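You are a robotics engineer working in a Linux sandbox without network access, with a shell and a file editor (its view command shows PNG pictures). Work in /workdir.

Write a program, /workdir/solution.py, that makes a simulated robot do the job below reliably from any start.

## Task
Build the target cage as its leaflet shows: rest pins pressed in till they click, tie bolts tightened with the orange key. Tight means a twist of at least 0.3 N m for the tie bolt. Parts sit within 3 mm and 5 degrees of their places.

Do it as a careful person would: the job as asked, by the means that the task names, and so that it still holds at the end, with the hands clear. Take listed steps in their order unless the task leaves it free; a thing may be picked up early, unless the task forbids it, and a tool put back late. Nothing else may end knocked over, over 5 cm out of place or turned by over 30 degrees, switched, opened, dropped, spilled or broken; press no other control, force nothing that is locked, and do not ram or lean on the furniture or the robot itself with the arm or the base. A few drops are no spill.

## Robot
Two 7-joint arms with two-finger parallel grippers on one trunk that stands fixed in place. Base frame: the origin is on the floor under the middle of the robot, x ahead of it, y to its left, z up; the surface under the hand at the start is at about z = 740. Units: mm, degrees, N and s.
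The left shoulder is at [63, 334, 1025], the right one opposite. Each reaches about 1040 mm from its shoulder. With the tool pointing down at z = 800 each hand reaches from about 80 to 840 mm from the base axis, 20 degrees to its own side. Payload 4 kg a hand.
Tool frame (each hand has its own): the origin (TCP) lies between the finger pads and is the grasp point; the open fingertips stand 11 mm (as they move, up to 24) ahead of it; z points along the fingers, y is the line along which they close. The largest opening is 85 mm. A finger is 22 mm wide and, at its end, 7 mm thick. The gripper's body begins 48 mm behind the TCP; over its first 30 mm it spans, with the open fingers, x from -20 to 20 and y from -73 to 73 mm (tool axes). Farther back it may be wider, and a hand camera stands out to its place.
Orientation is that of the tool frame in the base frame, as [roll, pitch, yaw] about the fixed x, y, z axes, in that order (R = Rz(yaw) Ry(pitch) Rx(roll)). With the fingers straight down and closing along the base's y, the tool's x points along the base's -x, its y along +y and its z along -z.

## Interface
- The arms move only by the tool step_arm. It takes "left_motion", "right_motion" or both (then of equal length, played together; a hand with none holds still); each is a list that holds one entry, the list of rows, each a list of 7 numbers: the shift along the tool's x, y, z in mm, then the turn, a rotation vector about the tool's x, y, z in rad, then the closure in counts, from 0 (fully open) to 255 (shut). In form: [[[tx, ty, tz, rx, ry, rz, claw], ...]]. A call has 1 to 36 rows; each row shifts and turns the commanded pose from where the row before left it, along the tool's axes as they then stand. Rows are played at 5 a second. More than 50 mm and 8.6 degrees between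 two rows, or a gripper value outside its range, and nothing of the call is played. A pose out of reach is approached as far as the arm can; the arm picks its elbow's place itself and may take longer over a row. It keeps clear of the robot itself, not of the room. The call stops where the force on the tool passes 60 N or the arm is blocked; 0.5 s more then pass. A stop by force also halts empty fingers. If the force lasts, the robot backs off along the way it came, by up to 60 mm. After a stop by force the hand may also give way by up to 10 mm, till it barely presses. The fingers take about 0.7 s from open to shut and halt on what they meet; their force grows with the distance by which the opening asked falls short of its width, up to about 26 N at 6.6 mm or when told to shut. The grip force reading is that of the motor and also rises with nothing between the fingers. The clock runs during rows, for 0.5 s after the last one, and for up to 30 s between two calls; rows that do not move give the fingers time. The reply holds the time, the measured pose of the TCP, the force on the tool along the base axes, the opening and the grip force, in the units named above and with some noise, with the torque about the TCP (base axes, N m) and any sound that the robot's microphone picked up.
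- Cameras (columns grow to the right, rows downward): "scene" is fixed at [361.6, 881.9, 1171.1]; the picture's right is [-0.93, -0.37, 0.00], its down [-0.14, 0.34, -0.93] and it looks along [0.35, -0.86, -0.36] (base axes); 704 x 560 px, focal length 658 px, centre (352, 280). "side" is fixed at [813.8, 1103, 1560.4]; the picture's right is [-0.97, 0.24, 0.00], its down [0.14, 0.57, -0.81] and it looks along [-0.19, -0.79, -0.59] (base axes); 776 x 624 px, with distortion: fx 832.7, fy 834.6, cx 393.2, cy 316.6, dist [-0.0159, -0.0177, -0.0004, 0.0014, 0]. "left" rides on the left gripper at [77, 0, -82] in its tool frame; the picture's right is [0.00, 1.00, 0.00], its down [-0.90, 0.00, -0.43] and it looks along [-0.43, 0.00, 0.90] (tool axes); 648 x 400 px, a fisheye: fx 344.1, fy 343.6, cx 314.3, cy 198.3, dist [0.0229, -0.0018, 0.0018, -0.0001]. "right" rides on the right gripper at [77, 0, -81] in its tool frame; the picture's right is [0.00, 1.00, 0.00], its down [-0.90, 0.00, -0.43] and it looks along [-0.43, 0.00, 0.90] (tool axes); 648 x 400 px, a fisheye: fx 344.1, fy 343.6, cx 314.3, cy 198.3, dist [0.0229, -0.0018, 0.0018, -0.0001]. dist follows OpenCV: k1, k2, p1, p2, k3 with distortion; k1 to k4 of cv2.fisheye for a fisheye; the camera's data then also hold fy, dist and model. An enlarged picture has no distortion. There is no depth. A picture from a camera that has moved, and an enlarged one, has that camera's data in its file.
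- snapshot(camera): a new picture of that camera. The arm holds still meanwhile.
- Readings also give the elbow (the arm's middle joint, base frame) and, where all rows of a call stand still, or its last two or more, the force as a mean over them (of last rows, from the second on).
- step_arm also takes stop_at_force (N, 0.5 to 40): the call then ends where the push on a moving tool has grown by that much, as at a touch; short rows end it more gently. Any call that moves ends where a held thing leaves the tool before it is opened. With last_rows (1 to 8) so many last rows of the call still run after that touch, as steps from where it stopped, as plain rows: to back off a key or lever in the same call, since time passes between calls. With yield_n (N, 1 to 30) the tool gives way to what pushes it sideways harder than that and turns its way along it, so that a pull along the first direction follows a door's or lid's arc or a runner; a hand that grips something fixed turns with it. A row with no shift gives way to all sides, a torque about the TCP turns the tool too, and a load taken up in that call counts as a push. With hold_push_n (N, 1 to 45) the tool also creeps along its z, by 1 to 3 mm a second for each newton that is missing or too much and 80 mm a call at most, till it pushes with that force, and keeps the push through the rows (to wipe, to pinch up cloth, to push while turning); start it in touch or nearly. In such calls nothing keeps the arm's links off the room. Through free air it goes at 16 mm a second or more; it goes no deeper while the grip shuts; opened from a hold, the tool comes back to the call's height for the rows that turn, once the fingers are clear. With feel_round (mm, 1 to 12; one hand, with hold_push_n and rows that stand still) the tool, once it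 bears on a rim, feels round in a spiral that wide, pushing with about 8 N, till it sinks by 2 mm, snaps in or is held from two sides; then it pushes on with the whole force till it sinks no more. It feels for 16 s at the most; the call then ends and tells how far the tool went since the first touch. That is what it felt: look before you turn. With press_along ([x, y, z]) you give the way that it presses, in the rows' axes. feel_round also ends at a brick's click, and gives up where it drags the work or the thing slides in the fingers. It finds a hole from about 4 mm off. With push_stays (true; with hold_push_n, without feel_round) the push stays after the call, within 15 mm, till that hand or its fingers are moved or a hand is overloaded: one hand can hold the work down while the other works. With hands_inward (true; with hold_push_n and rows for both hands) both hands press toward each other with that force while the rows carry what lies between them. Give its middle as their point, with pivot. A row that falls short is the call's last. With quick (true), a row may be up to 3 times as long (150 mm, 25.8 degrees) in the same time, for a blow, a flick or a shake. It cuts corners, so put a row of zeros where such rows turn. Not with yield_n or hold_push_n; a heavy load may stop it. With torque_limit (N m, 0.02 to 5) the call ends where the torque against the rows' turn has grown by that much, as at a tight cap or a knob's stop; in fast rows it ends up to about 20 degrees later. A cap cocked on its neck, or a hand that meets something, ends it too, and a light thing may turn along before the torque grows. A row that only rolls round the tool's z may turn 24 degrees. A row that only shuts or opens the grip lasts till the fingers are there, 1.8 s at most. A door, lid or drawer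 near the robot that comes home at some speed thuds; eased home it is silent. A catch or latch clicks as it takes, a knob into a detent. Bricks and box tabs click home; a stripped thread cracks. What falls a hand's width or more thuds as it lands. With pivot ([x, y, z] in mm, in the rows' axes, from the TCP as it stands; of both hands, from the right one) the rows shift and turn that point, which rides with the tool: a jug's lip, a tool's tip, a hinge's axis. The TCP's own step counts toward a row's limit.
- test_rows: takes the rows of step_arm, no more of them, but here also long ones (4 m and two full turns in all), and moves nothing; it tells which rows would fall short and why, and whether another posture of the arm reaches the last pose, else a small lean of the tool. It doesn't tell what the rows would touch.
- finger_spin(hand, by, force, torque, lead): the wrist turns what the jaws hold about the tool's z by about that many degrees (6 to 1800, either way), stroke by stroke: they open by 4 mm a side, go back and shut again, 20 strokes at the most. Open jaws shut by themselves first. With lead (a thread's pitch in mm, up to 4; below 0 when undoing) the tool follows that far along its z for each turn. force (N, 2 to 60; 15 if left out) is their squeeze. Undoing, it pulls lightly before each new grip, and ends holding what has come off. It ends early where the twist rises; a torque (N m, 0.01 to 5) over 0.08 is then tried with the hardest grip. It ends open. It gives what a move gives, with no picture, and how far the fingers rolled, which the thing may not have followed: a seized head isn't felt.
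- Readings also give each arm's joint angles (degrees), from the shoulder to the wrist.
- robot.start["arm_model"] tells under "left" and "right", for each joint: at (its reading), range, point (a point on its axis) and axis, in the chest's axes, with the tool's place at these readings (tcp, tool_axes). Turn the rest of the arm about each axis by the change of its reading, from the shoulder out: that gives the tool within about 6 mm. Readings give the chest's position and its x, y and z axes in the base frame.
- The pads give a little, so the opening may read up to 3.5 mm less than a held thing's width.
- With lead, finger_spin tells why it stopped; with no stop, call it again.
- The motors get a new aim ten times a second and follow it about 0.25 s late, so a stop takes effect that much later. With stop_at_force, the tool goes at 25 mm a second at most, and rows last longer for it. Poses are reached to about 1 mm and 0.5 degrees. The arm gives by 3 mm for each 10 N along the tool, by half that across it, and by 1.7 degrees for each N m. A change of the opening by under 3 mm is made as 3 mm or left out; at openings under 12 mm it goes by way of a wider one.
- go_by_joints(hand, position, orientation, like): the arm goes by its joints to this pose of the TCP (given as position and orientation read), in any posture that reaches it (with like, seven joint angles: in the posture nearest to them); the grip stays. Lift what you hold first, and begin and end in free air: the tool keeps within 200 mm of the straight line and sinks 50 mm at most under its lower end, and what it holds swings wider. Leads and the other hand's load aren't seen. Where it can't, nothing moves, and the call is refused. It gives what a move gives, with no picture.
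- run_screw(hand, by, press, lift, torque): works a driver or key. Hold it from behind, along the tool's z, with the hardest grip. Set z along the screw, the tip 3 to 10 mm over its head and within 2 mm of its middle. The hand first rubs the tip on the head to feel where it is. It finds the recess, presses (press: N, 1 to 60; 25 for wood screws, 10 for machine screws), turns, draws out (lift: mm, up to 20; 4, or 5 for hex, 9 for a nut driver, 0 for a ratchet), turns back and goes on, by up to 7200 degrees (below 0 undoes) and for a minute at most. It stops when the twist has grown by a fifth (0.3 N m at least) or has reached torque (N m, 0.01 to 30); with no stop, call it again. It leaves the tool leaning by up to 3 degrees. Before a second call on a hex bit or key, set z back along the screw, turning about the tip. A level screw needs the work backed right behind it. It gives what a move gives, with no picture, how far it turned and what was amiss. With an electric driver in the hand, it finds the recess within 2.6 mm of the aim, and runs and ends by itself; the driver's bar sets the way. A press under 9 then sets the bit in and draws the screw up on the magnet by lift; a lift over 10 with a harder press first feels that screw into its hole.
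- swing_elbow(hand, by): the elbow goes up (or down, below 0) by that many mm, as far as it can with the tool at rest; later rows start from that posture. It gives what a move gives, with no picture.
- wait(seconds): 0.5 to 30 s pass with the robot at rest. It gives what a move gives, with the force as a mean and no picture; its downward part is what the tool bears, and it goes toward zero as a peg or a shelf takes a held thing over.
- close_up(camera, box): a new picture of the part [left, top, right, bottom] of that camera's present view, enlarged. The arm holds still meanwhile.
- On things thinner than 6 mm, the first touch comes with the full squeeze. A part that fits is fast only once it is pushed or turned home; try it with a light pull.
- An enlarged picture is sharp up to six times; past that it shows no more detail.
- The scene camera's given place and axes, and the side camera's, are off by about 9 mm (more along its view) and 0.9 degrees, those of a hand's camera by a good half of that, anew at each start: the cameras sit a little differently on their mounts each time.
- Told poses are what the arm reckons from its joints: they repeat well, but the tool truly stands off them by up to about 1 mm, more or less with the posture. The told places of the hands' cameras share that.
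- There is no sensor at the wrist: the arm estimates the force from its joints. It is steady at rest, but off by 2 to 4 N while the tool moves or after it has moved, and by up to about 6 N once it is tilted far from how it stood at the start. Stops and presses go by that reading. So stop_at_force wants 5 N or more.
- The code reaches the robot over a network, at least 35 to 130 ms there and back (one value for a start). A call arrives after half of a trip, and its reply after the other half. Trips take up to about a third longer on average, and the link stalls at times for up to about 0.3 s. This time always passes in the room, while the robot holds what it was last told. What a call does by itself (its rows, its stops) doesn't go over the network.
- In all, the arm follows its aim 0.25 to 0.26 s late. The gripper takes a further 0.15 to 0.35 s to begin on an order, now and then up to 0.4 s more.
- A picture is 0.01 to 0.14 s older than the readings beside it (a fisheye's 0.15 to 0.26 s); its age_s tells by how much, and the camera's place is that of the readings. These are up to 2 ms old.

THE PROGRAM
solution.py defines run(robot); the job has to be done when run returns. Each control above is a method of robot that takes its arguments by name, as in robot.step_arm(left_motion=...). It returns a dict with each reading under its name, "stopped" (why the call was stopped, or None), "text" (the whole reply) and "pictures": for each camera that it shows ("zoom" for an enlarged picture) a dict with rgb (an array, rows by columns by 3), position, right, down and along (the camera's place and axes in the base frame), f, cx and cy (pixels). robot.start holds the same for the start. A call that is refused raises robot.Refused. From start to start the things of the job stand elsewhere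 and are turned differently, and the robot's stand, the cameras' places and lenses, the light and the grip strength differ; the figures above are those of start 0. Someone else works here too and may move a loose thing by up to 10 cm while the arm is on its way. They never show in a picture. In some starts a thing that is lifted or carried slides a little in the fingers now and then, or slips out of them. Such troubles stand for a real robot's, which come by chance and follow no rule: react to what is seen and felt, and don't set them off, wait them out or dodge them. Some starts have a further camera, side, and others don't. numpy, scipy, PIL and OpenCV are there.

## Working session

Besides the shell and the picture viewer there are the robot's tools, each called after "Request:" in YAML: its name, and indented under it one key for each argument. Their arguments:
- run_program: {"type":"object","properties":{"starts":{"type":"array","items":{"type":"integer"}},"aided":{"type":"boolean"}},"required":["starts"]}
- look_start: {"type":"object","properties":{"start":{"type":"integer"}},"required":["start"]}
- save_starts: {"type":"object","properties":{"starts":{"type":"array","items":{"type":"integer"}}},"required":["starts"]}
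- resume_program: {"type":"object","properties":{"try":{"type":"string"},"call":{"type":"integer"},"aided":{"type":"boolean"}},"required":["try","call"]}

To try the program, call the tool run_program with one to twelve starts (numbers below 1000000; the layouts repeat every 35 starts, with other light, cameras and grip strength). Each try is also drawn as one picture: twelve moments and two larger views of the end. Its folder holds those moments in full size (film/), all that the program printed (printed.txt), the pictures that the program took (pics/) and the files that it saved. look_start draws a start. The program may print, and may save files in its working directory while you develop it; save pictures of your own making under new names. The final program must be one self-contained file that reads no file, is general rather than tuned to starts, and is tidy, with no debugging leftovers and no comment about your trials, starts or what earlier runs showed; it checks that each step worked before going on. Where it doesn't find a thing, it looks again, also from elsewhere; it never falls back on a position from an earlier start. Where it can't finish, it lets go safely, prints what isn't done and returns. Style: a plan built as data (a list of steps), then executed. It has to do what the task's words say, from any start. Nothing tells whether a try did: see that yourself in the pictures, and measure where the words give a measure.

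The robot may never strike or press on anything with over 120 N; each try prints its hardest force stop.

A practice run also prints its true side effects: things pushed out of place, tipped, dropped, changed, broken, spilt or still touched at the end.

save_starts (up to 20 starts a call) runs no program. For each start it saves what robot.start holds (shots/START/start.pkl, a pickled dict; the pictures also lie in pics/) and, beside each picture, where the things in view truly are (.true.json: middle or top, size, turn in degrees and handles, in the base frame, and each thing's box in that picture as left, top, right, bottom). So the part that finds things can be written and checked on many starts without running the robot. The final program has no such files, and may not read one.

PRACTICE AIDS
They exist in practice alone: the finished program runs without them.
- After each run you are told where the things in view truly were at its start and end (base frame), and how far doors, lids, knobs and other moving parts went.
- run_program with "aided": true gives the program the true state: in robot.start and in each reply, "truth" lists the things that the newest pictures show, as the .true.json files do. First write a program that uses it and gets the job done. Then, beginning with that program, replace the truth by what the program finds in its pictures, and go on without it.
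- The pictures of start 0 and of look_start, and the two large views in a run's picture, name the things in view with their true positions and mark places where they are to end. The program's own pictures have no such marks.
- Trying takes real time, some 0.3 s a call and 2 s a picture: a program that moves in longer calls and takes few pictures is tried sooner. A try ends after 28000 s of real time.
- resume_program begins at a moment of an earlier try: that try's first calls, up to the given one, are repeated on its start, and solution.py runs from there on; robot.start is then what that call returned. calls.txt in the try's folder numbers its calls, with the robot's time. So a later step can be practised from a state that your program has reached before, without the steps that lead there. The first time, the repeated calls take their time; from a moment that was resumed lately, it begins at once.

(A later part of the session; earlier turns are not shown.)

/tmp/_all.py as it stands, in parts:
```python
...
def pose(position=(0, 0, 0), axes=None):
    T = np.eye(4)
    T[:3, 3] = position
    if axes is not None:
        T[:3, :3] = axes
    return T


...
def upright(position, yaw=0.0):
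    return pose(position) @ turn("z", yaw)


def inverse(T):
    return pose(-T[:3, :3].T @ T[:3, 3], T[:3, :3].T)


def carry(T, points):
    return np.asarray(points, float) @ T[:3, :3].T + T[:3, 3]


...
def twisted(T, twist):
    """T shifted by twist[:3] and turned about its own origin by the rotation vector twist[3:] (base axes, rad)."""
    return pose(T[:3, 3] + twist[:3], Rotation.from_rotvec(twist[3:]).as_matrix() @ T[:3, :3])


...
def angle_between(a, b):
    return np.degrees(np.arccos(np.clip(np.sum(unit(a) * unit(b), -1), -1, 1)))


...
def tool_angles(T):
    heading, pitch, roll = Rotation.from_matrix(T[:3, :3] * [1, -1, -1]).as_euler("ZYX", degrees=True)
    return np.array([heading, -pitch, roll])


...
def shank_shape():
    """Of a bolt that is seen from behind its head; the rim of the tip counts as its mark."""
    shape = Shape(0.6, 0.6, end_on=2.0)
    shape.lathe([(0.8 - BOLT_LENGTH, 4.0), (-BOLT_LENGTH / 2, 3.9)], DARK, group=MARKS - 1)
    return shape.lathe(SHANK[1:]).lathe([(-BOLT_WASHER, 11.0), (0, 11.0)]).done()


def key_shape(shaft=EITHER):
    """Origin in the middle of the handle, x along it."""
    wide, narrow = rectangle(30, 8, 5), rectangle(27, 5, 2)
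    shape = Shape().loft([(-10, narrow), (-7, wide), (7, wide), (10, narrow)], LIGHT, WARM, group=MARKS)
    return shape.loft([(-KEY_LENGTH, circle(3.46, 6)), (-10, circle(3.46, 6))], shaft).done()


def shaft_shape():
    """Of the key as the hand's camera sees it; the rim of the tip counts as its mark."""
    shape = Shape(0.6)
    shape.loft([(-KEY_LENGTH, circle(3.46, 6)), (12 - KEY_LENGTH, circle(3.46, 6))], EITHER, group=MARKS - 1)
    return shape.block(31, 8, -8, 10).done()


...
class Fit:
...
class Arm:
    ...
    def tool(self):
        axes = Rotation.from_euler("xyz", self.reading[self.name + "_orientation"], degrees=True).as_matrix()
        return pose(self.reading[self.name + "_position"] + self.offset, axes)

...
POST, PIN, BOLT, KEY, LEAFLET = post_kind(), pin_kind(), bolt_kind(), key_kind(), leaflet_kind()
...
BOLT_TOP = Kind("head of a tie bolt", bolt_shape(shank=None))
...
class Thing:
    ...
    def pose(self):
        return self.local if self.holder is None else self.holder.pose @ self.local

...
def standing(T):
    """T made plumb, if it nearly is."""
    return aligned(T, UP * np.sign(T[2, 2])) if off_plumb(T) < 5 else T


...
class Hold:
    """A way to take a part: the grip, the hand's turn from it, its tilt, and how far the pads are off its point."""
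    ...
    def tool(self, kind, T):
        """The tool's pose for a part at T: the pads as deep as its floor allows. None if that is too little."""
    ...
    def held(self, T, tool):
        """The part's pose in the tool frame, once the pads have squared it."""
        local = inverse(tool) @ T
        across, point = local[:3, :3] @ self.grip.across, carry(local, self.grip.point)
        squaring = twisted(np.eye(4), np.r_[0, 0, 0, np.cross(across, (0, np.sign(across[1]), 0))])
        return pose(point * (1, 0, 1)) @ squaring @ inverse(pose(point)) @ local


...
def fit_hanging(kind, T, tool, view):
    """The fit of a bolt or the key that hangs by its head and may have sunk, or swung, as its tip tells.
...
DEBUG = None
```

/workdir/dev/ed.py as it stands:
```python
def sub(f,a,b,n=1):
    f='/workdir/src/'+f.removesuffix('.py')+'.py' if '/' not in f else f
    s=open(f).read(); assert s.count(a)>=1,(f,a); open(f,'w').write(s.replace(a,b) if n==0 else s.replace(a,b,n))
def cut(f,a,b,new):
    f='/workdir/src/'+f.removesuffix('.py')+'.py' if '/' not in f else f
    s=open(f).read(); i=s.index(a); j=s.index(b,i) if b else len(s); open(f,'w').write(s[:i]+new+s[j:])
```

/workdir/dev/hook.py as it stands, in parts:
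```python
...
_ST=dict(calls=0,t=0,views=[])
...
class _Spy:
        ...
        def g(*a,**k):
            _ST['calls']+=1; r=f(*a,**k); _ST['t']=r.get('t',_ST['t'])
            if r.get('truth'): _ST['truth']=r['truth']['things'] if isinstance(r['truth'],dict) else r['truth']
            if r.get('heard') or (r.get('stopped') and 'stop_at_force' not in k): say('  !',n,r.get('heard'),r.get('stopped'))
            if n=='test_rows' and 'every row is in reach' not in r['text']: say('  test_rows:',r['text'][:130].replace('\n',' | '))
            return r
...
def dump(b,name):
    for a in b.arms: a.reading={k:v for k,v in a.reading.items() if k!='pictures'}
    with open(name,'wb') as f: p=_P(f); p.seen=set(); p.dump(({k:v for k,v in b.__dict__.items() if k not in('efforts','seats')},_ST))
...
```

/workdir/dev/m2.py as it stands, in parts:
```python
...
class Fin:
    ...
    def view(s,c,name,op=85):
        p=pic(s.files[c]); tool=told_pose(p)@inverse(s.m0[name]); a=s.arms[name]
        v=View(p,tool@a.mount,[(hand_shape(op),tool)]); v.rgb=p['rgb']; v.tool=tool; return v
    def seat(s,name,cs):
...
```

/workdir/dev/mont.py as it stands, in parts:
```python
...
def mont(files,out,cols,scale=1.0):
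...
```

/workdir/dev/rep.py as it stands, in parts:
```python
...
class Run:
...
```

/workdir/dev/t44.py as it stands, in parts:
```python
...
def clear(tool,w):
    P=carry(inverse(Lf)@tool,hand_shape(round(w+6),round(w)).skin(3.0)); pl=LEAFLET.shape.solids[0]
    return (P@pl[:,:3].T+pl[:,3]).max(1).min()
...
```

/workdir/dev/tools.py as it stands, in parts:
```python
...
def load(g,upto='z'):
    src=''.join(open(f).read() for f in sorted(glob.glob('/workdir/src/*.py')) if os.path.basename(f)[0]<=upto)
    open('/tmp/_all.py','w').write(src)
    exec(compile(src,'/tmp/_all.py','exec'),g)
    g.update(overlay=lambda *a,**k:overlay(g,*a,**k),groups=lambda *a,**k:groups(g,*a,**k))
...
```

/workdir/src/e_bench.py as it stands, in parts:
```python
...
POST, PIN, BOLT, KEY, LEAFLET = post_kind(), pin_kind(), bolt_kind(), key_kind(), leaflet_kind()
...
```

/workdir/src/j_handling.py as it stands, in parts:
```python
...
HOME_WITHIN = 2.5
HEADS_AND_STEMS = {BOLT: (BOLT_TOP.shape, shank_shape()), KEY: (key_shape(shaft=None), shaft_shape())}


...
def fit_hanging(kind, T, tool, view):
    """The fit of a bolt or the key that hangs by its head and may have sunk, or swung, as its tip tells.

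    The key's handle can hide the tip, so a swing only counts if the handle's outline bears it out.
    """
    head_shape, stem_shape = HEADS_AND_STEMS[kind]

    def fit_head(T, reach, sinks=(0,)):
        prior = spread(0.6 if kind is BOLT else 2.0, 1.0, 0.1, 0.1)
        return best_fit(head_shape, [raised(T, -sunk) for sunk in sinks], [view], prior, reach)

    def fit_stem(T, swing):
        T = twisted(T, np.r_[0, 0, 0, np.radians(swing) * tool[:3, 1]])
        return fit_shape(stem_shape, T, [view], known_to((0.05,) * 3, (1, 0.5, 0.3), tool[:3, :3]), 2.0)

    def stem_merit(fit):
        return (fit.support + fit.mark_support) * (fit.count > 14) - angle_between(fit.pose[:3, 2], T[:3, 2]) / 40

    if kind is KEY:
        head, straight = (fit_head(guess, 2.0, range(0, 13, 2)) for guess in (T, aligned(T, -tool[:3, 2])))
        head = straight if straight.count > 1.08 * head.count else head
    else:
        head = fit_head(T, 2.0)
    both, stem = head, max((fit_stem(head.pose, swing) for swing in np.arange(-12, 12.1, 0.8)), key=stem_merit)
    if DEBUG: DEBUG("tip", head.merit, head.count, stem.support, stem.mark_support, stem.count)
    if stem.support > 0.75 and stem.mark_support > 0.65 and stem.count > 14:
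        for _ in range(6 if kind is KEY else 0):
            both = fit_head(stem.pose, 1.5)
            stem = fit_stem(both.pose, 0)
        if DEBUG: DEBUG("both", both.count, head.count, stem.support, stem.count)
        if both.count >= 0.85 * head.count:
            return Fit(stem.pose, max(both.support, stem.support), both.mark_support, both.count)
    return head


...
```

```bash
cd /workdir/dev; cat > m3.py <<'EOF'
from m2 import *
F=Fin('034_start145',(693,122,754),-96)
F.seat('left',[24,27,30,33,36]); T=F.seat('left',[86,89,92])
pickle.dump((F.arms['left'].mount,T),open('/tmp/m145.pkl','wb'))
for c in (691,698,712,719,733,755,762,769,776,783,811,814,821,825):
    v=F.view(c,'left',13); print(c,v.tool[:3,3].round(1),tool_angles(v.tool).round(2))
ims=[F.view(c,'left').rgb[...,::-1] for c in (691,698,712,719,755,762)]
mont(ims,'/workdir/v/a.png',3,1)
EOF
python3 m3.py
```

```text
24 1.0 342 [696.7 122.8 755.1]
27 1.0 342 [696.2 124.7 754.8]
30 1.0 342 [694.4 124.8 754. ]
33 1.0 342 [692.9 125.8 754.7]
36 1.0 342 [691.  124.9 754.6]
seat [ 3.6 -0.8  0.6] [693.3 122.2 754. ] [0.7 0.6 0.7 0.3 0.3]
86 0.98 336 [693.  122.8 753.9]
89 1.0 339 [692.8 122.2 753.5]
92 1.0 342 [693.2 122.2 753.9]
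seat [-0.5 -0.6  0.1] [693.2 122.5 753.6] [0.4 0.6 0.2]
691 [653.5 -65.  937.1] [-30.33  25.08  -0.1 ]
698 [ 717.5  222.4 1051.1] [-5.99 25.05 -0.15]
712 [ 598.3 -131.9  936.9] [-42.61  25.04   0.02]
719 [ 703.    64.  1051.7] [-21.13  25.04  -0.21]
733 [594.8 -67.4 936.5] [-42.37  20.16   0.27]
755 [590.7 -72.5 936.6] [-26.15  20.1   -0.13]
762 [ 662.3  235.7 1050.8] [-6.26 19.82  0.  ]
769 [ 662.5  234.6 1050.9] [-5.61 19.89 -0.41]
776 [ 662.8  235.  1050.5] [-5.82 20.13 -0.07]
783 [ 662.2  234.9 1051.3] [-5.75 19.78 -0.28]
811 [ 663.1  234.4 1051. ] [-5.84 20.05 -0.09]
814 [ 659.9  235.4 1049. ] [-5.75 30.44 -0.33]
821 [ 660.1  235.1 1049.2] [-5.74 30.52 -0.47]
825 [ 640.2  206.5 1044.1] [-6.   -0.06  0.32]
```

View /workdir/v/a.png

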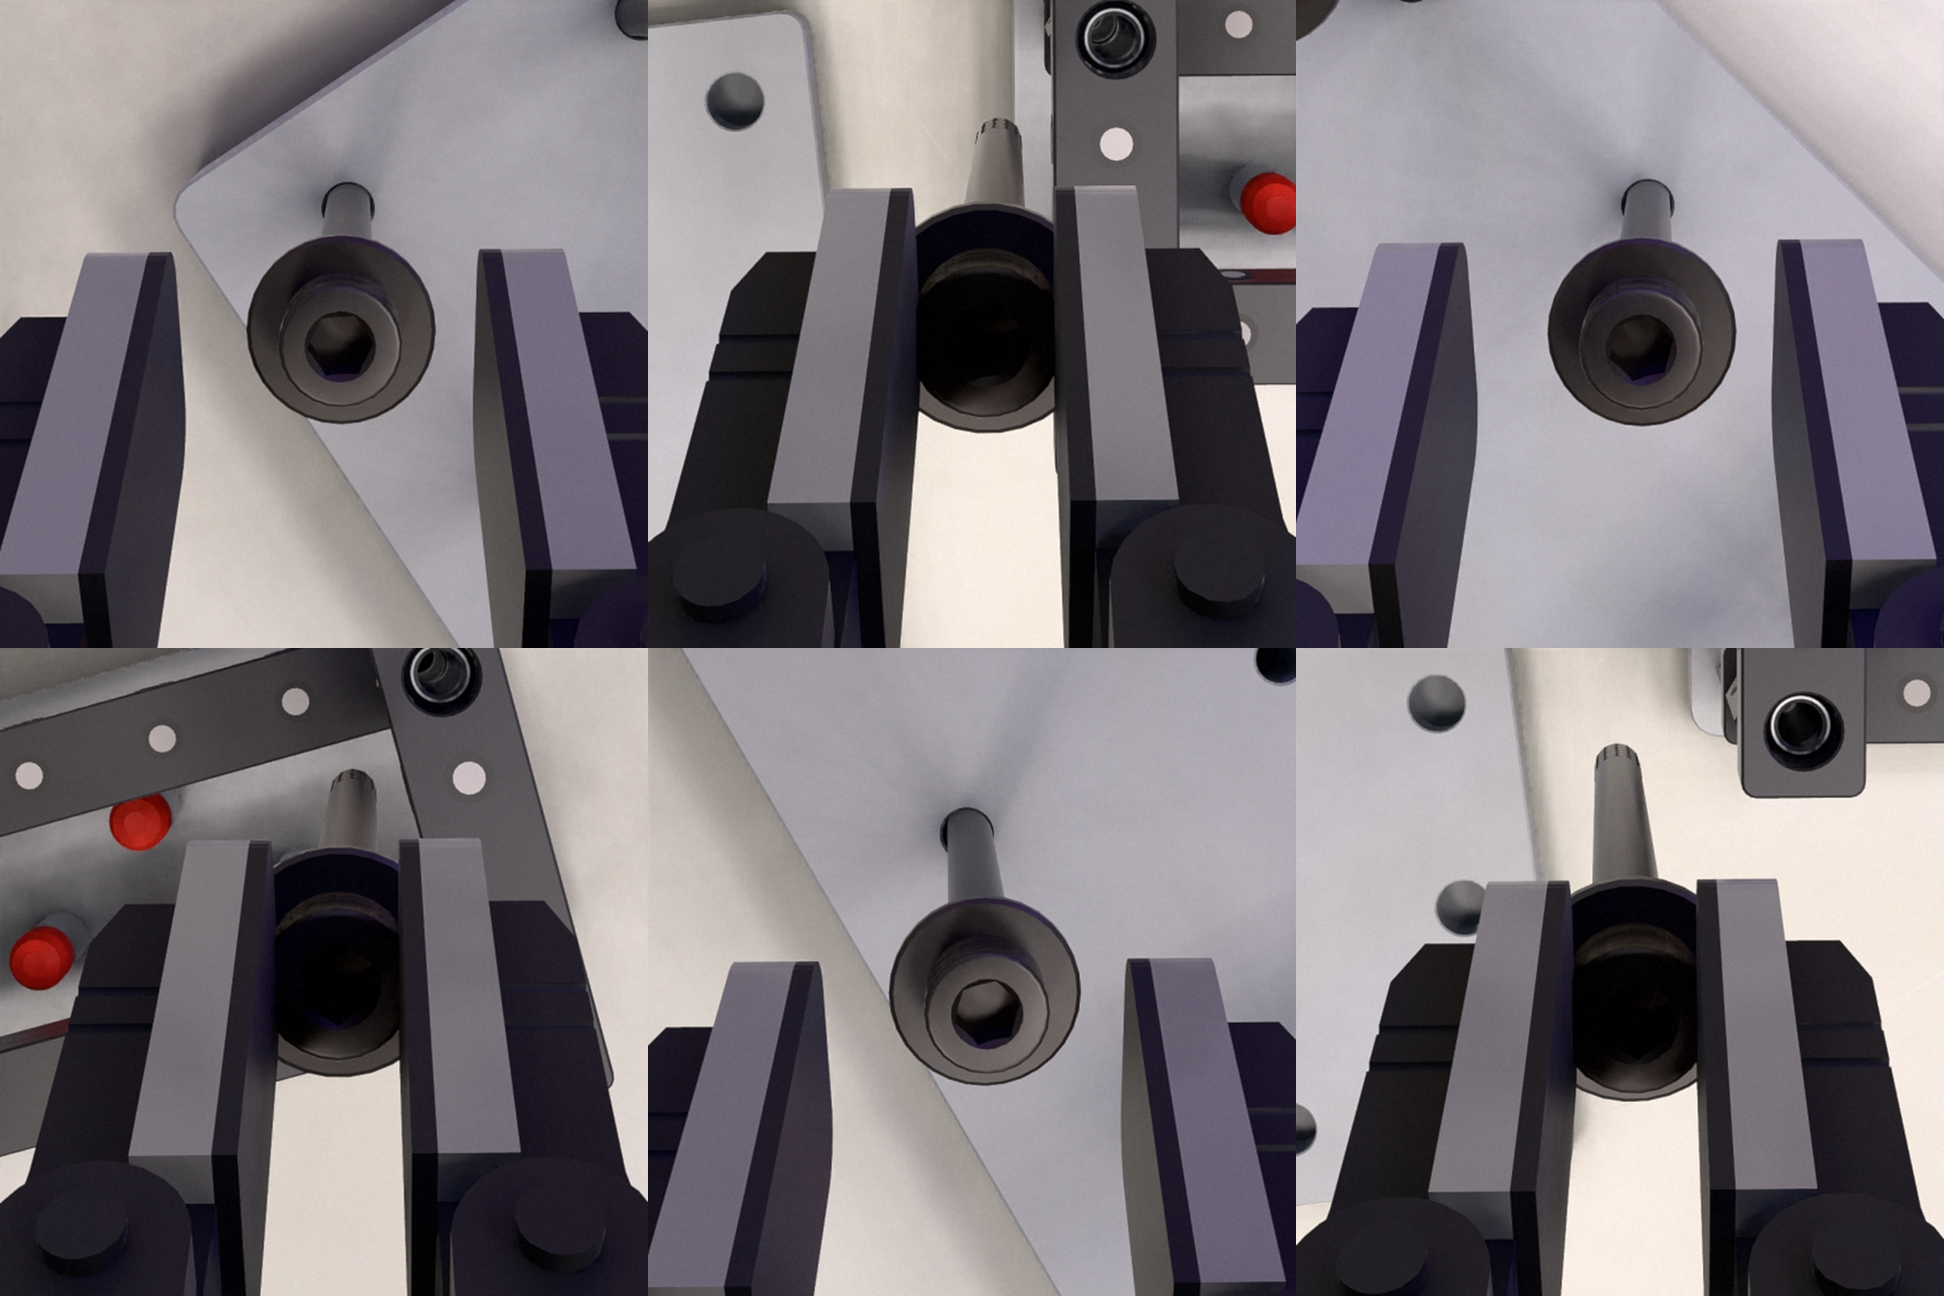

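```bash
cd /workdir/dev; sed -n 92,136p ../src/e_bench.py; cat t95.py; grep -h " lower 1[0-9][0-9]" ../runs/027*/log.txt ../runs/032*/log.txt | cut -d']' -f2- | awk '{print $2,$3,$4,$9}' | sort -k3 -n | awk '{printf "%s/%s ", $3,$4}'; cat > m4.py <<'EOF'
from m2 import *
F=Fin('034_start145',(693,122,754),-96)
F.arms['left'].mount,PL=pickle.load(open('/tmp/m145.pkl','rb'))
for cs,tilt in (((698,),25),((719,),25),((762,769,776,783,790,797,804,811,814,821,825,833),20)):
    grip=[g for g in BOLT.grips if g.headroom][0]
    T=upright((0,0,900)); h=Hold(grip,90,tilt); held=h.held(T,h.tool(BOLT,T))
    for c in cs:
        v=F.view(c,'left',13); t0=time.time()
        f=fit_hanging(BOLT,v.tool@held,v.tool,v); held=inverse(v.tool)@f.pose
        print(c,round(f.merit,2),'head',held[:3,3].round(1),'tip',carry(held,(0,0,-141)).round(1),'%.1fs'%(time.time()-t0))
EOF
python3 m4.py
```

```text
                attitudes=turns("y", [89.1]),
                odd_attitudes=turns("y", (60, 120, 0)),
                doubles=turns("x", range(0, 360, 30), (0, 0, -5.5)),
                likenesses=turns("z", range(0, 360, 15)),
                grips=[*round_grips(-10, 14.5), *round_grips(-24, 13.8, cost=1.0, leans=(20, 90)), by_ends])


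def bolt_kind():
    shape = bolt_shape()
    by_shank = [grip for z in (-35, -60, -90, -125) for grip in round_grips(z, 7.7, cost=0.6 - z / 90, leans=(8, 90))]
    return Kind("tie bolt", shape, [(GREY, shape)], 4,
                attitudes=turns("y", [87.1]),
                odd_attitudes=turns("y", (80, 70, 55, 40, 20)),
                doubles=turns("x", (0, 180), (0, 0, -BOLT_LENGTH / 2)),
                likenesses=turns("z", range(0, 360, 15)),
                grips=round_grips(-2, 13.0, leans=(0, 15), headroom=5.3) + by_shank,
                least_points=300)


def key_kind():
    handle = Shape().block(29, 7.8, -10, 10).done()
    standing_grip = Grip((0, 0, -8), level(90.0), 15.7, leans=(0, 20))
    by_ends = Grip((0, 0, 0), level(0.0), 59.6, 1.0, (20, 90))
    by_wings = [Grip((x, 0, 0), across, width, 1.5, (20, 90))
                for x in (-19, 19) for across, width in ((UP, 20), (level(90.0), 16))]
    by_shaft = [grip for z in (-28, -50, -72) for grip in round_grips(z, 6.4, cost=2.0, leans=(20, 90))]
    return Kind("key", key_shape(), [(WARM, handle)], 1,
                attitudes=turns("x", [86.7]),
                odd_attitudes=[*turns("x", (60, 110)), *turns("y", (45, 90))],
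                doubles=turns("x", range(0, 360, 30)),
                likenesses=turns("z", (0, 180)),
                grips=[standing_grip, by_ends, *by_wings, *by_shaft])


def leaflet_kind():
    drawing = Shape().add(Shape().block(62, 34, -8, 8).done(), DRAWING).done()
    return Kind("leaflet", leaflet_shape(), [(WARM, discs(DRAWN_PINS, 5.0)), (GREY, drawing)])


POST, PIN, BOLT, KEY, LEAFLET = post_kind(), pin_kind(), bolt_kind(), key_kind(), leaflet_kind()
LONG_BAR = bar_kind("long bar", 80, (-48, -16, 16, 48), (0, -20, 20, -40, 40, -75, 75))
SHORT_BAR = bar_kind("short bar", 36, (-16, 16), (0, -15, 15, -30, 30, -42, 42))

STOREY = POST_BODY + BAR_HEIGHT
BOLT_TRAVEL, RECESS = 3.7, 4.0
from rep import *
from rep import _ST,_KINDS
import rep,sys
notes=[]
def dbg(k,*a):
    if k=='both' and a[0]<.85*a[1]: notes.append('VETO%d/%d(%.2f,%d)'%a)
rep.fit_hanging.__globals__['DEBUG']=dbg
for name in sys.argv[1:]:
    r=Run(name); out=[]; H=None; t0=time.process_time(); N=0
    for n,k,nm,T in _ST['fits']:
        if nm!='key': continue
        v=r.view(n); tool=v.tool
        if k!='load': H=None; continue
        old=inverse(tool)@T
        if np.linalg.norm(old[:3,3])>32: continue
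        if H is None: H=pose((0,0,3.8))@turn('x',180) if old[0,0]>0 else pose((0,0,3.8))@turn('y',180)
        notes.clear(); f=fit_hanging(KEY,tool@H,tool,v); H=inverse(tool)@f.pose; N+=1
        a,b=carry(old,KEY_TIP),carry(H,KEY_TIP)
        if np.linalg.norm(a-b)>1 or notes: out.append(f'{n}:{b[0]:.1f},{b[2]:.0f}<{a[0]:.1f},{a[2]:.0f}|{f.count}>'+''.join(notes))
    print(name[9:],N,' '.join(out[:22]),'cpu %.1f'%((time.process_time()-t0)/max(N,1)))
-3.31/-1.0] -3.08/0.0] -2.84/-2.7] -2.66/1.3] -0.66/5.3] -0.6/4.4] -0.41/4.7] -0.35/2.4] -0.34/2.7] -0.24/4.0] -0.2/6.3] -0.18/-2.8] -0.13/6.3] -0.08/5.8] -0.04/4.0] -0.03/3.9] -0.01/-1.3] -0.01/6.2] 0.0/2.7] 0.02/-1.0] 0.02/3.5] 0.04/-0.2] 0.07/3.6] 0.08/4.0] 0.08/6.3] 0.09/0.6] 0.09/1.5] 0.09/3.6] 0.09/6.1] 0.11/0.9] 0.12/3.1] 0.12/4.3] 0.13/-1.2] 0.13/3.1] 0.17/3.3] 0.17/3.4] 0.18/0.1] 0.19/2.7] 0.2/2.2] 0.21/2.6] 0.22/7.7] 0.23/3.0] 0.25/2.5] 0.26/-0.7] 0.26/1.2] 0.26/6.0] 0.31/0.5] 0.33/6.8] 0.34/6.9] 0.35/0.5] 0.36/-0.3] 0.36/2.7] 0.36/3.8] 0.37/0.8] 0.37/1.0] 0.39/2.7] 0.39/6.0] 0.39/7.9] 0.42/0.3] 0.43/0.7] 0.43/2.4] 0.45/3.8] 0.46/2.9] 0.47/-1.3] 0.47/7.7] 0.48/2.0] 0.51/0.6] 0.53/-0.8] 0.54/3.1] 0.55/0.1] 0.56/7.9] 0.58/-1.0] 0.66/5.0] 0.68/2.0] 0.69/1.1] 0.7/2.3] 0.72/0.0] 0.72/2.4] 0.77/-0.9] 0.81/5.2] 0.85/6.1] 0.88/4.9] 0.88/5.2] 0.89/4.6] 0.95/1.1] 0.95/4.0] 0.98/4.3] 1.05/6.5] 1.07/0.9] 1.11/0.4] 1.11/4.6] 1.2/1.8] 1.23/3.5] 1.31/-0.3] 1.36/3.9] 1.51/-1.4] 10.54/-2.1] 114.49/-2.3] 118.35/1.0] [   1|   2|t0|c0|v-1] tip 0.76 44 0.98 1.0 250
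[   1|   2|t0|c0|v-1] both 44 44 0.98 250
698 0.97 head [-4.2  0.3 19.8] tip [-63.4  -0.1 147.8] 0.5s
[   1|   2|t0|c0|v-1] tip 0.22 23 0.85 1.0 216
[   1|   2|t0|c0|v-1] both 23 23 0.85 216
719 0.41 head [-4.1  0.  19.7] tip [-63.2   0.3 147.8] 0.4s
[   2|   3|t0|c0|v-1] tip 0.37 31 0.29 0.73 16
762 0.37 head [-3.9  0.1 19.4] tip [-52.1   0.1 151.9] 0.5s
[   2|   3|t0|c0|v-1] tip 0.44 34 0.32 0.36 78
769 0.44 head [-3.9  0.1 19.4] tip [-52.1   0.1 151.9] 0.5s
[   3|   4|t0|c0|v-1] tip 0.33 29 0.31 0.73 16
776 0.33 head [-3.9  0.1 19.3] tip [-52.1   0.1 151.8] 0.5s
[   3|   4|t0|c0|v-1] tip 0.76 43 0.29 0.44 70
783 0.76 head [-3.6  0.1 19.9] tip [-51.8   0.1 152.4] 0.6s
[   4|   5|t0|c0|v-1] tip 0.74 43 0.13 0.0 33
790 0.74 head [-3.6  0.2 19.9] tip [-51.8   0.2 152.4] 0.5s
[   4|   5|t0|c0|v-1] tip 0.69 39 0.45 0.27 17
797 0.69 head [-3.7  0.2 19.7] tip [-51.9   0.2 152.2] 0.6s
[   5|   6|t0|c0|v-1] tip 0.66 38 0.42 0.42 60
804 0.66 head [-3.7  0.3 19.5] tip [-51.9   0.3 152. ] 0.6s
[   5|   6|t0|c0|v-1] tip 0.67 40 0.83 0.83 15
[   5|   6|t0|c0|v-1] both 40 40 0.83 15
811 0.84 head [-3.7  0.3 19.4] tip [-75.1   0.2 141. ] 0.6s
[   6|   7|t0|c0|v-1] tip 0.05 12 0.89 0.89 16
[   6|   7|t0|c0|v-1] both 12 12 0.89 16
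814 0.19 head [-3.7  0.3 19.3] tip [-75.1   0.3 140.9] 0.3s
[   6|   7|t0|c0|v-1] tip 0.05 12 0.89 0.89 16
[   6|   7|t0|c0|v-1] both 12 12 0.89 16
821 0.19 head [-3.7  0.3 19.3] tip [-75.3   0.2 140.8] 0.3s
[   7|   7|t0|c0|v-1] tip 0.27 29 0.28 0.0 26
825 0.27 head [-3.5  0.4 19.8] tip [-75.    0.4 141.3] 0.3s
[   7|   8|t0|c0|v-1] tip 0.78 48 0.0 0.0 0
833 0.78 head [-3.3  0.4 20. ] tip [-74.9   0.3 141.5] 0.3s
```

```bash
cd /workdir/dev; cp -r ../src /tmp/src_v1; cat > p.py <<'EOF'
from ed import *
f='j_handling.py'
sub(f,'''HEADS_AND_STEMS = {BOLT: (BOLT_TOP.shape, shank_shape()), KEY: (key_shape(shaft=None), shaft_shape())}
''','''# The shapes of head and stem, how the stem may lean toward a pad, and the edge points that it takes to believe it.
HANGERS = {BOLT: (BOLT_TOP.shape, shank_shape(), (0, 1.2, -1.2, 2.4, -2.4, 3.6, -3.6), 40),
           KEY: (key_shape(shaft=None), shaft_shape(), (0,), 15)}
''')
sub(f,'head_shape, stem_shape = HEADS_AND_STEMS[kind]','head_shape, stem_shape, leans, least_points = HANGERS[kind]')
sub(f,'''    def fit_stem(T, swing):
        T = twisted(T, np.r_[0, 0, 0, np.radians(swing) * tool[:3, 1]])
''','''    def fit_stem(T, swing=0.0, sideways=0.0):
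        aside = np.cross(tool[:3, 1], T[:3, 2])
        T = twisted(T, np.r_[0, 0, 0, np.radians(swing * tool[:3, 1] + sideways * aside)])
''')
sub(f,'''        return (fit.support + fit.mark_support) * (fit.count > 14) - angle_between(fit.pose[:3, 2], T[:3, 2]) / 40
''','''        swing = angle_between(fit.pose[:3, 2], T[:3, 2])
        return (fit.support + fit.mark_support) * (fit.count >= least_points) - swing / 40

    def is_seen(stem):
        return stem.support > 0.75 and stem.mark_support > 0.65 and stem.count >= least_points
''')
cut(f,'    both, stem = head, max(','    return head\n','''    stems = (max((fit_stem(head.pose, swing, sideways) for swing in np.arange(-12, 12.1, 0.8)), key=stem_merit)
             for sideways in leans)
    both, stem = head, next(filter(is_seen, stems), None)
    if DEBUG: DEBUG("tip", head.merit, head.count, *([stem.support, stem.mark_support, stem.count] if stem else []))
    if stem:
        for _ in range(6 if kind is KEY else 0):
            both = fit_head(stem.pose, 1.5)
            stem = fit_stem(both.pose)
        if DEBUG: DEBUG("both", both.count, head.count, stem.support, stem.count)
        if both.count >= 0.85 * head.count:
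            return Fit(stem.pose, max(both.support, stem.support), both.mark_support, both.count)
''')
EOF
cat ed.py; python3 p.py; sed -n '/^def fit_hanging/,/^def side_step/p' ../src/j_handling.py; python3 m4.py | grep -v both
grep -h -B2 "load tie bolt" ../runs/027*/log.txt ../runs/032*/log.txt | grep " tip " | awk '{print $(NF-2)"/"$(NF-1)"/"$NF}' | sort -t/ -k3 -n | tr '\n' ' '
```

```text
def sub(f,a,b,n=1):
    f='/workdir/src/'+f.removesuffix('.py')+'.py' if '/' not in f else f
    s=open(f).read(); assert s.count(a)>=1,(f,a); open(f,'w').write(s.replace(a,b) if n==0 else s.replace(a,b,n))
def cut(f,a,b,new):
    f='/workdir/src/'+f.removesuffix('.py')+'.py' if '/' not in f else f
    s=open(f).read(); i=s.index(a); j=s.index(b,i) if b else len(s); open(f,'w').write(s[:i]+new+s[j:])
def fit_hanging(kind, T, tool, view):
    """The fit of a bolt or the key that hangs by its head and may have sunk, or swung, as its tip tells.

    The key's handle can hide the tip, so a swing only counts if the handle's outline bears it out.
    """
    head_shape, stem_shape, leans, least_points = HANGERS[kind]

    def fit_head(T, reach, sinks=(0,)):
        prior = spread(0.6 if kind is BOLT else 2.0, 1.0, 0.1, 0.1)
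        return best_fit(head_shape, [raised(T, -sunk) for sunk in sinks], [view], prior, reach)

    def fit_stem(T, swing=0.0, sideways=0.0):
        aside = np.cross(tool[:3, 1], T[:3, 2])
        T = twisted(T, np.r_[0, 0, 0, np.radians(swing * tool[:3, 1] + sideways * aside)])
        return fit_shape(stem_shape, T, [view], known_to((0.05,) * 3, (1, 0.5, 0.3), tool[:3, :3]), 2.0)

    def stem_merit(fit):
        swing = angle_between(fit.pose[:3, 2], T[:3, 2])
        return (fit.support + fit.mark_support) * (fit.count >= least_points) - swing / 40

    def is_seen(stem):
        return stem.support > 0.75 and stem.mark_support > 0.65 and stem.count >= least_points

    if kind is KEY:
        head, straight = (fit_head(guess, 2.0, range(0, 13, 2)) for guess in (T, aligned(T, -tool[:3, 2])))
        head = straight if straight.count > 1.08 * head.count else head
    else:
        head = fit_head(T, 2.0)
    stems = (max((fit_stem(head.pose, swing, sideways) for swing in np.arange(-12, 12.1, 0.8)), key=stem_merit)
             for sideways in leans)
    both, stem = head, next(filter(is_seen, stems), None)
    if DEBUG: DEBUG("tip", head.merit, head.count, *([stem.support, stem.mark_support, stem.count] if stem else []))
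    if stem:
        for _ in range(6 if kind is KEY else 0):
            both = fit_head(stem.pose, 1.5)
            stem = fit_stem(both.pose)
        if DEBUG: DEBUG("both", both.count, head.count, stem.support, stem.count)
        if both.count >= 0.85 * head.count:
            return Fit(stem.pose, max(both.support, stem.support), both.mark_support, both.count)
    return head


def side_step(bench, arm, sight):
[   1|   2|t0|c0|v-1] tip 0.76 44 0.98 1.0 250
698 0.97 head [-4.2  0.3 19.8] tip [-63.4  -0.1 147.8] 0.5s
[   1|   2|t0|c0|v-1] tip 0.22 23 0.85 1.0 216
719 0.41 head [-4.1  0.  19.7] tip [-63.2   0.3 147.8] 0.5s
[   3|   4|t0|c0|v-1] tip 0.37 31 1.0 1.0 259
762 0.63 head [-3.9  0.1 19.4] tip [-51.5  -5.6 152. ] 1.8s
[   3|   4|t0|c0|v-1] tip 0.41 33 1.0 1.0 259
769 0.67 head [-3.9  0.2 19.4] tip [-52.6  -5.7 151.6] 0.5s
[   4|   5|t0|c0|v-1] tip 0.35 30 1.0 1.0 259
776 0.61 head [-3.9  0.3 19.3] tip [-54.5  -6.2 150.7] 0.5s
[   4|   5|t0|c0|v-1] tip 0.43 34 1.0 1.0 259
783 0.69 head [-3.8  0.4 19.3] tip [-56.5  -6.3 149.9] 0.5s
[   5|   6|t0|c0|v-1] tip 0.35 30 1.0 1.0 259
790 0.61 head [-3.8  0.4 19.3] tip [-58.4  -6.3 149.2] 0.5s
[   5|   6|t0|c0|v-1] tip 0.74 43 1.0 1.0 255
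797 0.97 head [-3.4  0.5 20.1] tip [-60.8  -6.2 148.8] 0.5s
[   6|   7|t0|c0|v-1] tip 0.8 46 1.0 1.0 244
804 1.0 head [-3.4  0.6 20.1] tip [-62.6  -5.4 147.9] 0.4s
[   6|   7|t0|c0|v-1] tip 0.72 40 1.0 1.0 209
811 0.97 head [-3.3  0.6 20. ] tip [-65.5  -4.9 146.4] 0.4s
[   7|   8|t0|c0|v-1] tip 0.68 38 1.0 1.0 206
814 0.93 head [-3.2  0.5 20.1] tip [-65.4  -4.9 146.6] 0.4s
[   7|   8|t0|c0|v-1] tip 0.78 43 1.0 1.0 176
821 1.0 head [-3.2  0.6 20. ] tip [-67.2  -4.4 145.6] 0.4s
[   8|   9|t0|c0|v-1] tip 0.82 50 1.0 1.0 173
825 0.97 head [-3.2  0.5 20.2] tip [-67.2  -4.2 145.7] 0.4s
[  10|  11|t0|c0|v-1] tip 0.43 36
833 0.43 head [-3.3  0.4 20. ] tip [-67.3  -4.3 145.5] 2.7s
0.0/0.0/0 0.0/0.0/0 0.0/0.0/0 0.0/0.0/0 0.0/0.0/0 0.0/0.0/0 0.0/0.0/0 1.0/1.0/16 0.27/0.0/25 0.53/0.32/46 0.38/1.0/90 0.72/0.86/92 1.0/1.0/130 1.0/1.0/135 0.54/0.92/136 1.0/1.0/142 0.7/0.77/147 0.64/0.82/152 0.6/0.54/154 0.61/1.0/155 0.63/1.0/157 0.67/0.85/174 0.75/1.0/174 0.69/0.62/178 0.79/0.82/179 0.82/0.82/179 0.71/0.96/182 1.0/1.0/183 0.85/1.0/192 1.0/1.0/192 0.87/0.96/194 1.0/1.0/194 0.93/1.0/196 1.0/1.0/201 0.78/0.85/202 1.0/1.0/204 0.94/1.0/206 0.86/1.0/208 1.0/1.0/215 1.0/1.0/219 0.91/1.0/220 1.0/1.0/220 1.0/1.0/220 1.0/1.0/222 1.0/1.0/222 0.94/1.0/226 1.0/1.0/231 0.9/1.0/232 1.0/1.0/234 1.0/1.0/236 1.0/1.0/237 0.93/0.88/238 0.98/1.0/238 0.99/1.0/238 0.96/0.96/239 0.92/0.82/240 0.98/1.0/241 0.93/0.78/242 1.0/1.0/243 0.96/1.0/244 1.0/1.0/247 0.96/1.0/248 0.97/0.84/249 0.98/0.91/249 1.0/1.0/250 0.97/0.89/251 1.0/1.0/251 1.0/0.95/253 1.0/0.96/253 1.0/1.0/253 0.98/0.93/255 0.98/1.0/255 1.0/1.0/255 1.0/1.0/257 1.0/1.0/257 1.0/1.0/257 1.0/1.0/259 1.0/1.0/259 1.0/1.0/259 1.0/1.0/259 1.0/1.0/259 1.0/1.0/259 1.0/1.0/259 1.0/1.0/259 1.0/1.0/259 1.0/1.0/259 1.0/1.0/259 1.0/1.0/260 1.0/1.0/260 1.0/1.0/260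 1.0/1.0/260 1.0/1.0/260 1.0/1.0/260 1.0/1.0/260 1.0/1.0/260 1.0/1.0/260 1.0/1.0/260 1.0/1.0/260 1.0/1.0/260 1.0/1.0/260 1.0/1.0/260 
```

```bash
cd /workdir/dev; cat > p.py <<'EOF'
from ed import *
f='j_handling.py'
sub(f,'''            return Fit(stem.pose, max(both.support, stem.support), both.mark_support, both.count)
''','''            return Fit(stem.pose, max(both.support, stem.support), max(both.mark_support, stem.mark_support),
                       max(both.count, stem.count))
''')
EOF
python3 p.py; cat > t96.py <<'EOF'
from rep import *
from rep import _ST,_KINDS
import rep,sys
notes=[]
def dbg(k,*a):
    if k=='tip': notes.append('(%s)'%','.join('%.2f'%x if x<2 else str(x) for x in a[2:]))
rep.fit_hanging.__globals__['DEBUG']=dbg
for name in sys.argv[1:]:
    r=Run(name); out=[]; H=None; t0=time.process_time(); N=0
    for n,k,nm,T in _ST['fits']:
        if nm!='tie bolt': continue
        v=r.view(n); tool=v.tool
        if k!='load':
            H=None
            if k=='take': TT,tilt=standing(T),tool_angles(tool)[1]
            continue
        old=inverse(tool)@T
        if np.linalg.norm(old[:3,3])>32: continue
        if H is None:
            grip=[g for g in BOLT.grips if g.headroom][0]; U=upright((0,0,900)); h=Hold(grip,90,round(tilt/5)*5); H=h.held(U,h.tool(BOLT,U))
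        notes.clear(); f=fit_hanging(BOLT,tool@H,tool,v); N+=1
        if f.merit>.55: H=inverse(tool)@f.pose
        a,b=carry(old,(0,0,-141)),carry(H,(0,0,-141))
        if np.linalg.norm((a-b)[:2])>1 or notes==['()']: out.append(f'{n}:{b[0]:.1f},{b[1]:.1f}<{a[0]:.1f},{a[1]:.1f}>'+''.join(notes))
    print(name,N,' '.join(out[:22]),'cpu %.1f'%((time.process_time()-t0)/max(N,1)),flush=True)
EOF
nproc; ls -d ../runs/027* ../runs/032* | xargs -n1 basename | xargs -P4 -n6 python3 t96.py
```

```text
2
027_start104 4  cpu 0.8
032_start109 4 107:-85.0,0.0<-86.4,0.1>() cpu 1.0
027_start85 4 126:-85.0,0.0<-85.0,0.3>() cpu 1.0
027_start70 4  cpu 0.7
032_start110 4 126:-64.0,0.1<-64.3,0.1>() cpu 1.2
032_start116 4 113:-63.8,-0.1<-63.7,-0.1>() 118:-63.9,-0.2<-65.5,-0.1>() cpu 2.4
027_start87 4 128:-63.8,-0.0<-63.1,-0.0>() cpu 1.4
027_start71 4 107:-84.9,0.1<-84.5,0.1>() cpu 1.0
032_start112 4  cpu 0.7
027_start72 4  cpu 0.7
032_start117 4  cpu 0.8
027_start88 4 125:-63.8,-0.0<-63.9,-0.1>() cpu 1.4
027_start73 4 118:-84.8,0.2<-84.5,0.2>() cpu 1.0
032_start118 4 108:-84.8,-0.1<-85.3,-0.1>() cpu 1.0
032_start113 4 172:-63.8,-0.0<-62.7,-0.2>() 177:-84.4,0.1<-83.9,0.2>() cpu 1.9
032_start119 4  cpu 0.7
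027_start90 4 121:-71.5,11.6<-63.6,0.2>(1.00,1.00,60) cpu 1.3
032_start114 4 118:-63.8,-0.0<-63.2,-0.1>() cpu 1.5
032_start121 6 115:-52.2,0.7<-68.7,-0.2>(0.84,0.85,216) 117:-52.2,0.6<-49.6,-0.2>() cpu 1.3
027_start95 5 116:-52.3,-0.0<-51.3,2.4>() cpu 1.5
027_start76 6 136:-51.8,1.2<-53.0,1.1>(1.00,0.96,258) 146:-63.8,-0.0<-65.9,0.0>() 154:-61.7,0.4<-64.2,-0.1>() 156:-61.7,0.4<-64.2,-0.1>() cpu 2.4
032_start124 4  cpu 0.7
032_start115 4 163:-84.6,0.0<-84.7,0.1>() 168:-85.0,0.1<-84.6,0.1>() cpu 1.4
027_start98 4 144:-85.0,0.0<-83.4,0.2>() cpu 0.9
```

```bash
cd /workdir; for s in 135 138; do echo $s; grep -n "run_screw" runs/034_start$s/calls.txt | cut -d: -f2 | tr '\n' ';'; echo; done; for s in 126 127 128 129 131 132 134 136 137; do echo -n "$s: "; grep -c run_screw runs/034_start$s/calls.txt; done
```

```text
135
538 836.7 s run_screw;545 893.5 s run_screw;560 972.9 s run_screw;567 1040.0 s run_screw;584 1115.9 s run_screw;591 1171.2 s run_screw;667 1332.2 s run_screw;674 1386.2 s run_screw;
138
535 850.2 s run_screw;542 904.2 s run_screw;592 1037.5 s run_screw;599 1114.9 s run_screw;606 1194.0 s run_screw;911 1864.9 s run_screw;918 1906.8 s run_screw;934 1987.1 s run_screw;941 2059.7 s run_screw;948 2113.1 s run_screw;961 2195.8 s run_screw;968 2266.9 s run_screw;
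126: 10
127: 8
128: 8
129: 9
131: 8
132: 10
134: 8
136: 9
137: 8
```

```bash
cd /workdir/dev; cat > m5.py <<'EOF'
from rep import *
ims=[]
for name,k in (('027_start90',121),('032_start121',115),('032_start121',117),('032_start116',113),('027_start76',154),('032_start115',163),('027_start87',128),('032_start113',172)):
    r=Run(name); ims.append(np.ascontiguousarray(r.view(k).rgb[...,::-1]))
mont(ims,'/workdir/v/a.png',4,.7)
EOF
python3 m5.py; grep -h "v11[5-9]\]" ../runs/032_start121/log.txt | cut -c1-170 | head -20
```

```text
[1281|  59|t672|c469|v115] tip 0.74 48 1.0 1.0 16
[1281|  59|t672|c469|v115] load tie bolt 0.93 48 [-0.11, -0.25, -0.01, -0.02, -7.49, 0.0]
[1284|  59|t672|c470|v116] holder plate 0.8 513 638 [0.23, -0.43, 0.04] -90.03 0.06
[1288|  60|t675|c472|v117] tip 0.35 29 0.71 0.96 182
[1292|  64|t675|c472|v117] load tie bolt 0.69 44 [-0.21, -0.0, 0.14, 0.01, 8.52, 0.0]
[1297|  64|t675|c473|v118] holder plate 0.84 326 393 [0.27, -0.35, -0.0] -90.06 0.03
[1301|  64|t681|c475|v119] tip 0.75 47 0.9 1.0 232
[1301|  64|t681|c475|v119] load tie bolt 0.88 47 [-0.03, -0.04, -0.0, -0.4, -1.03, -0.01]
```

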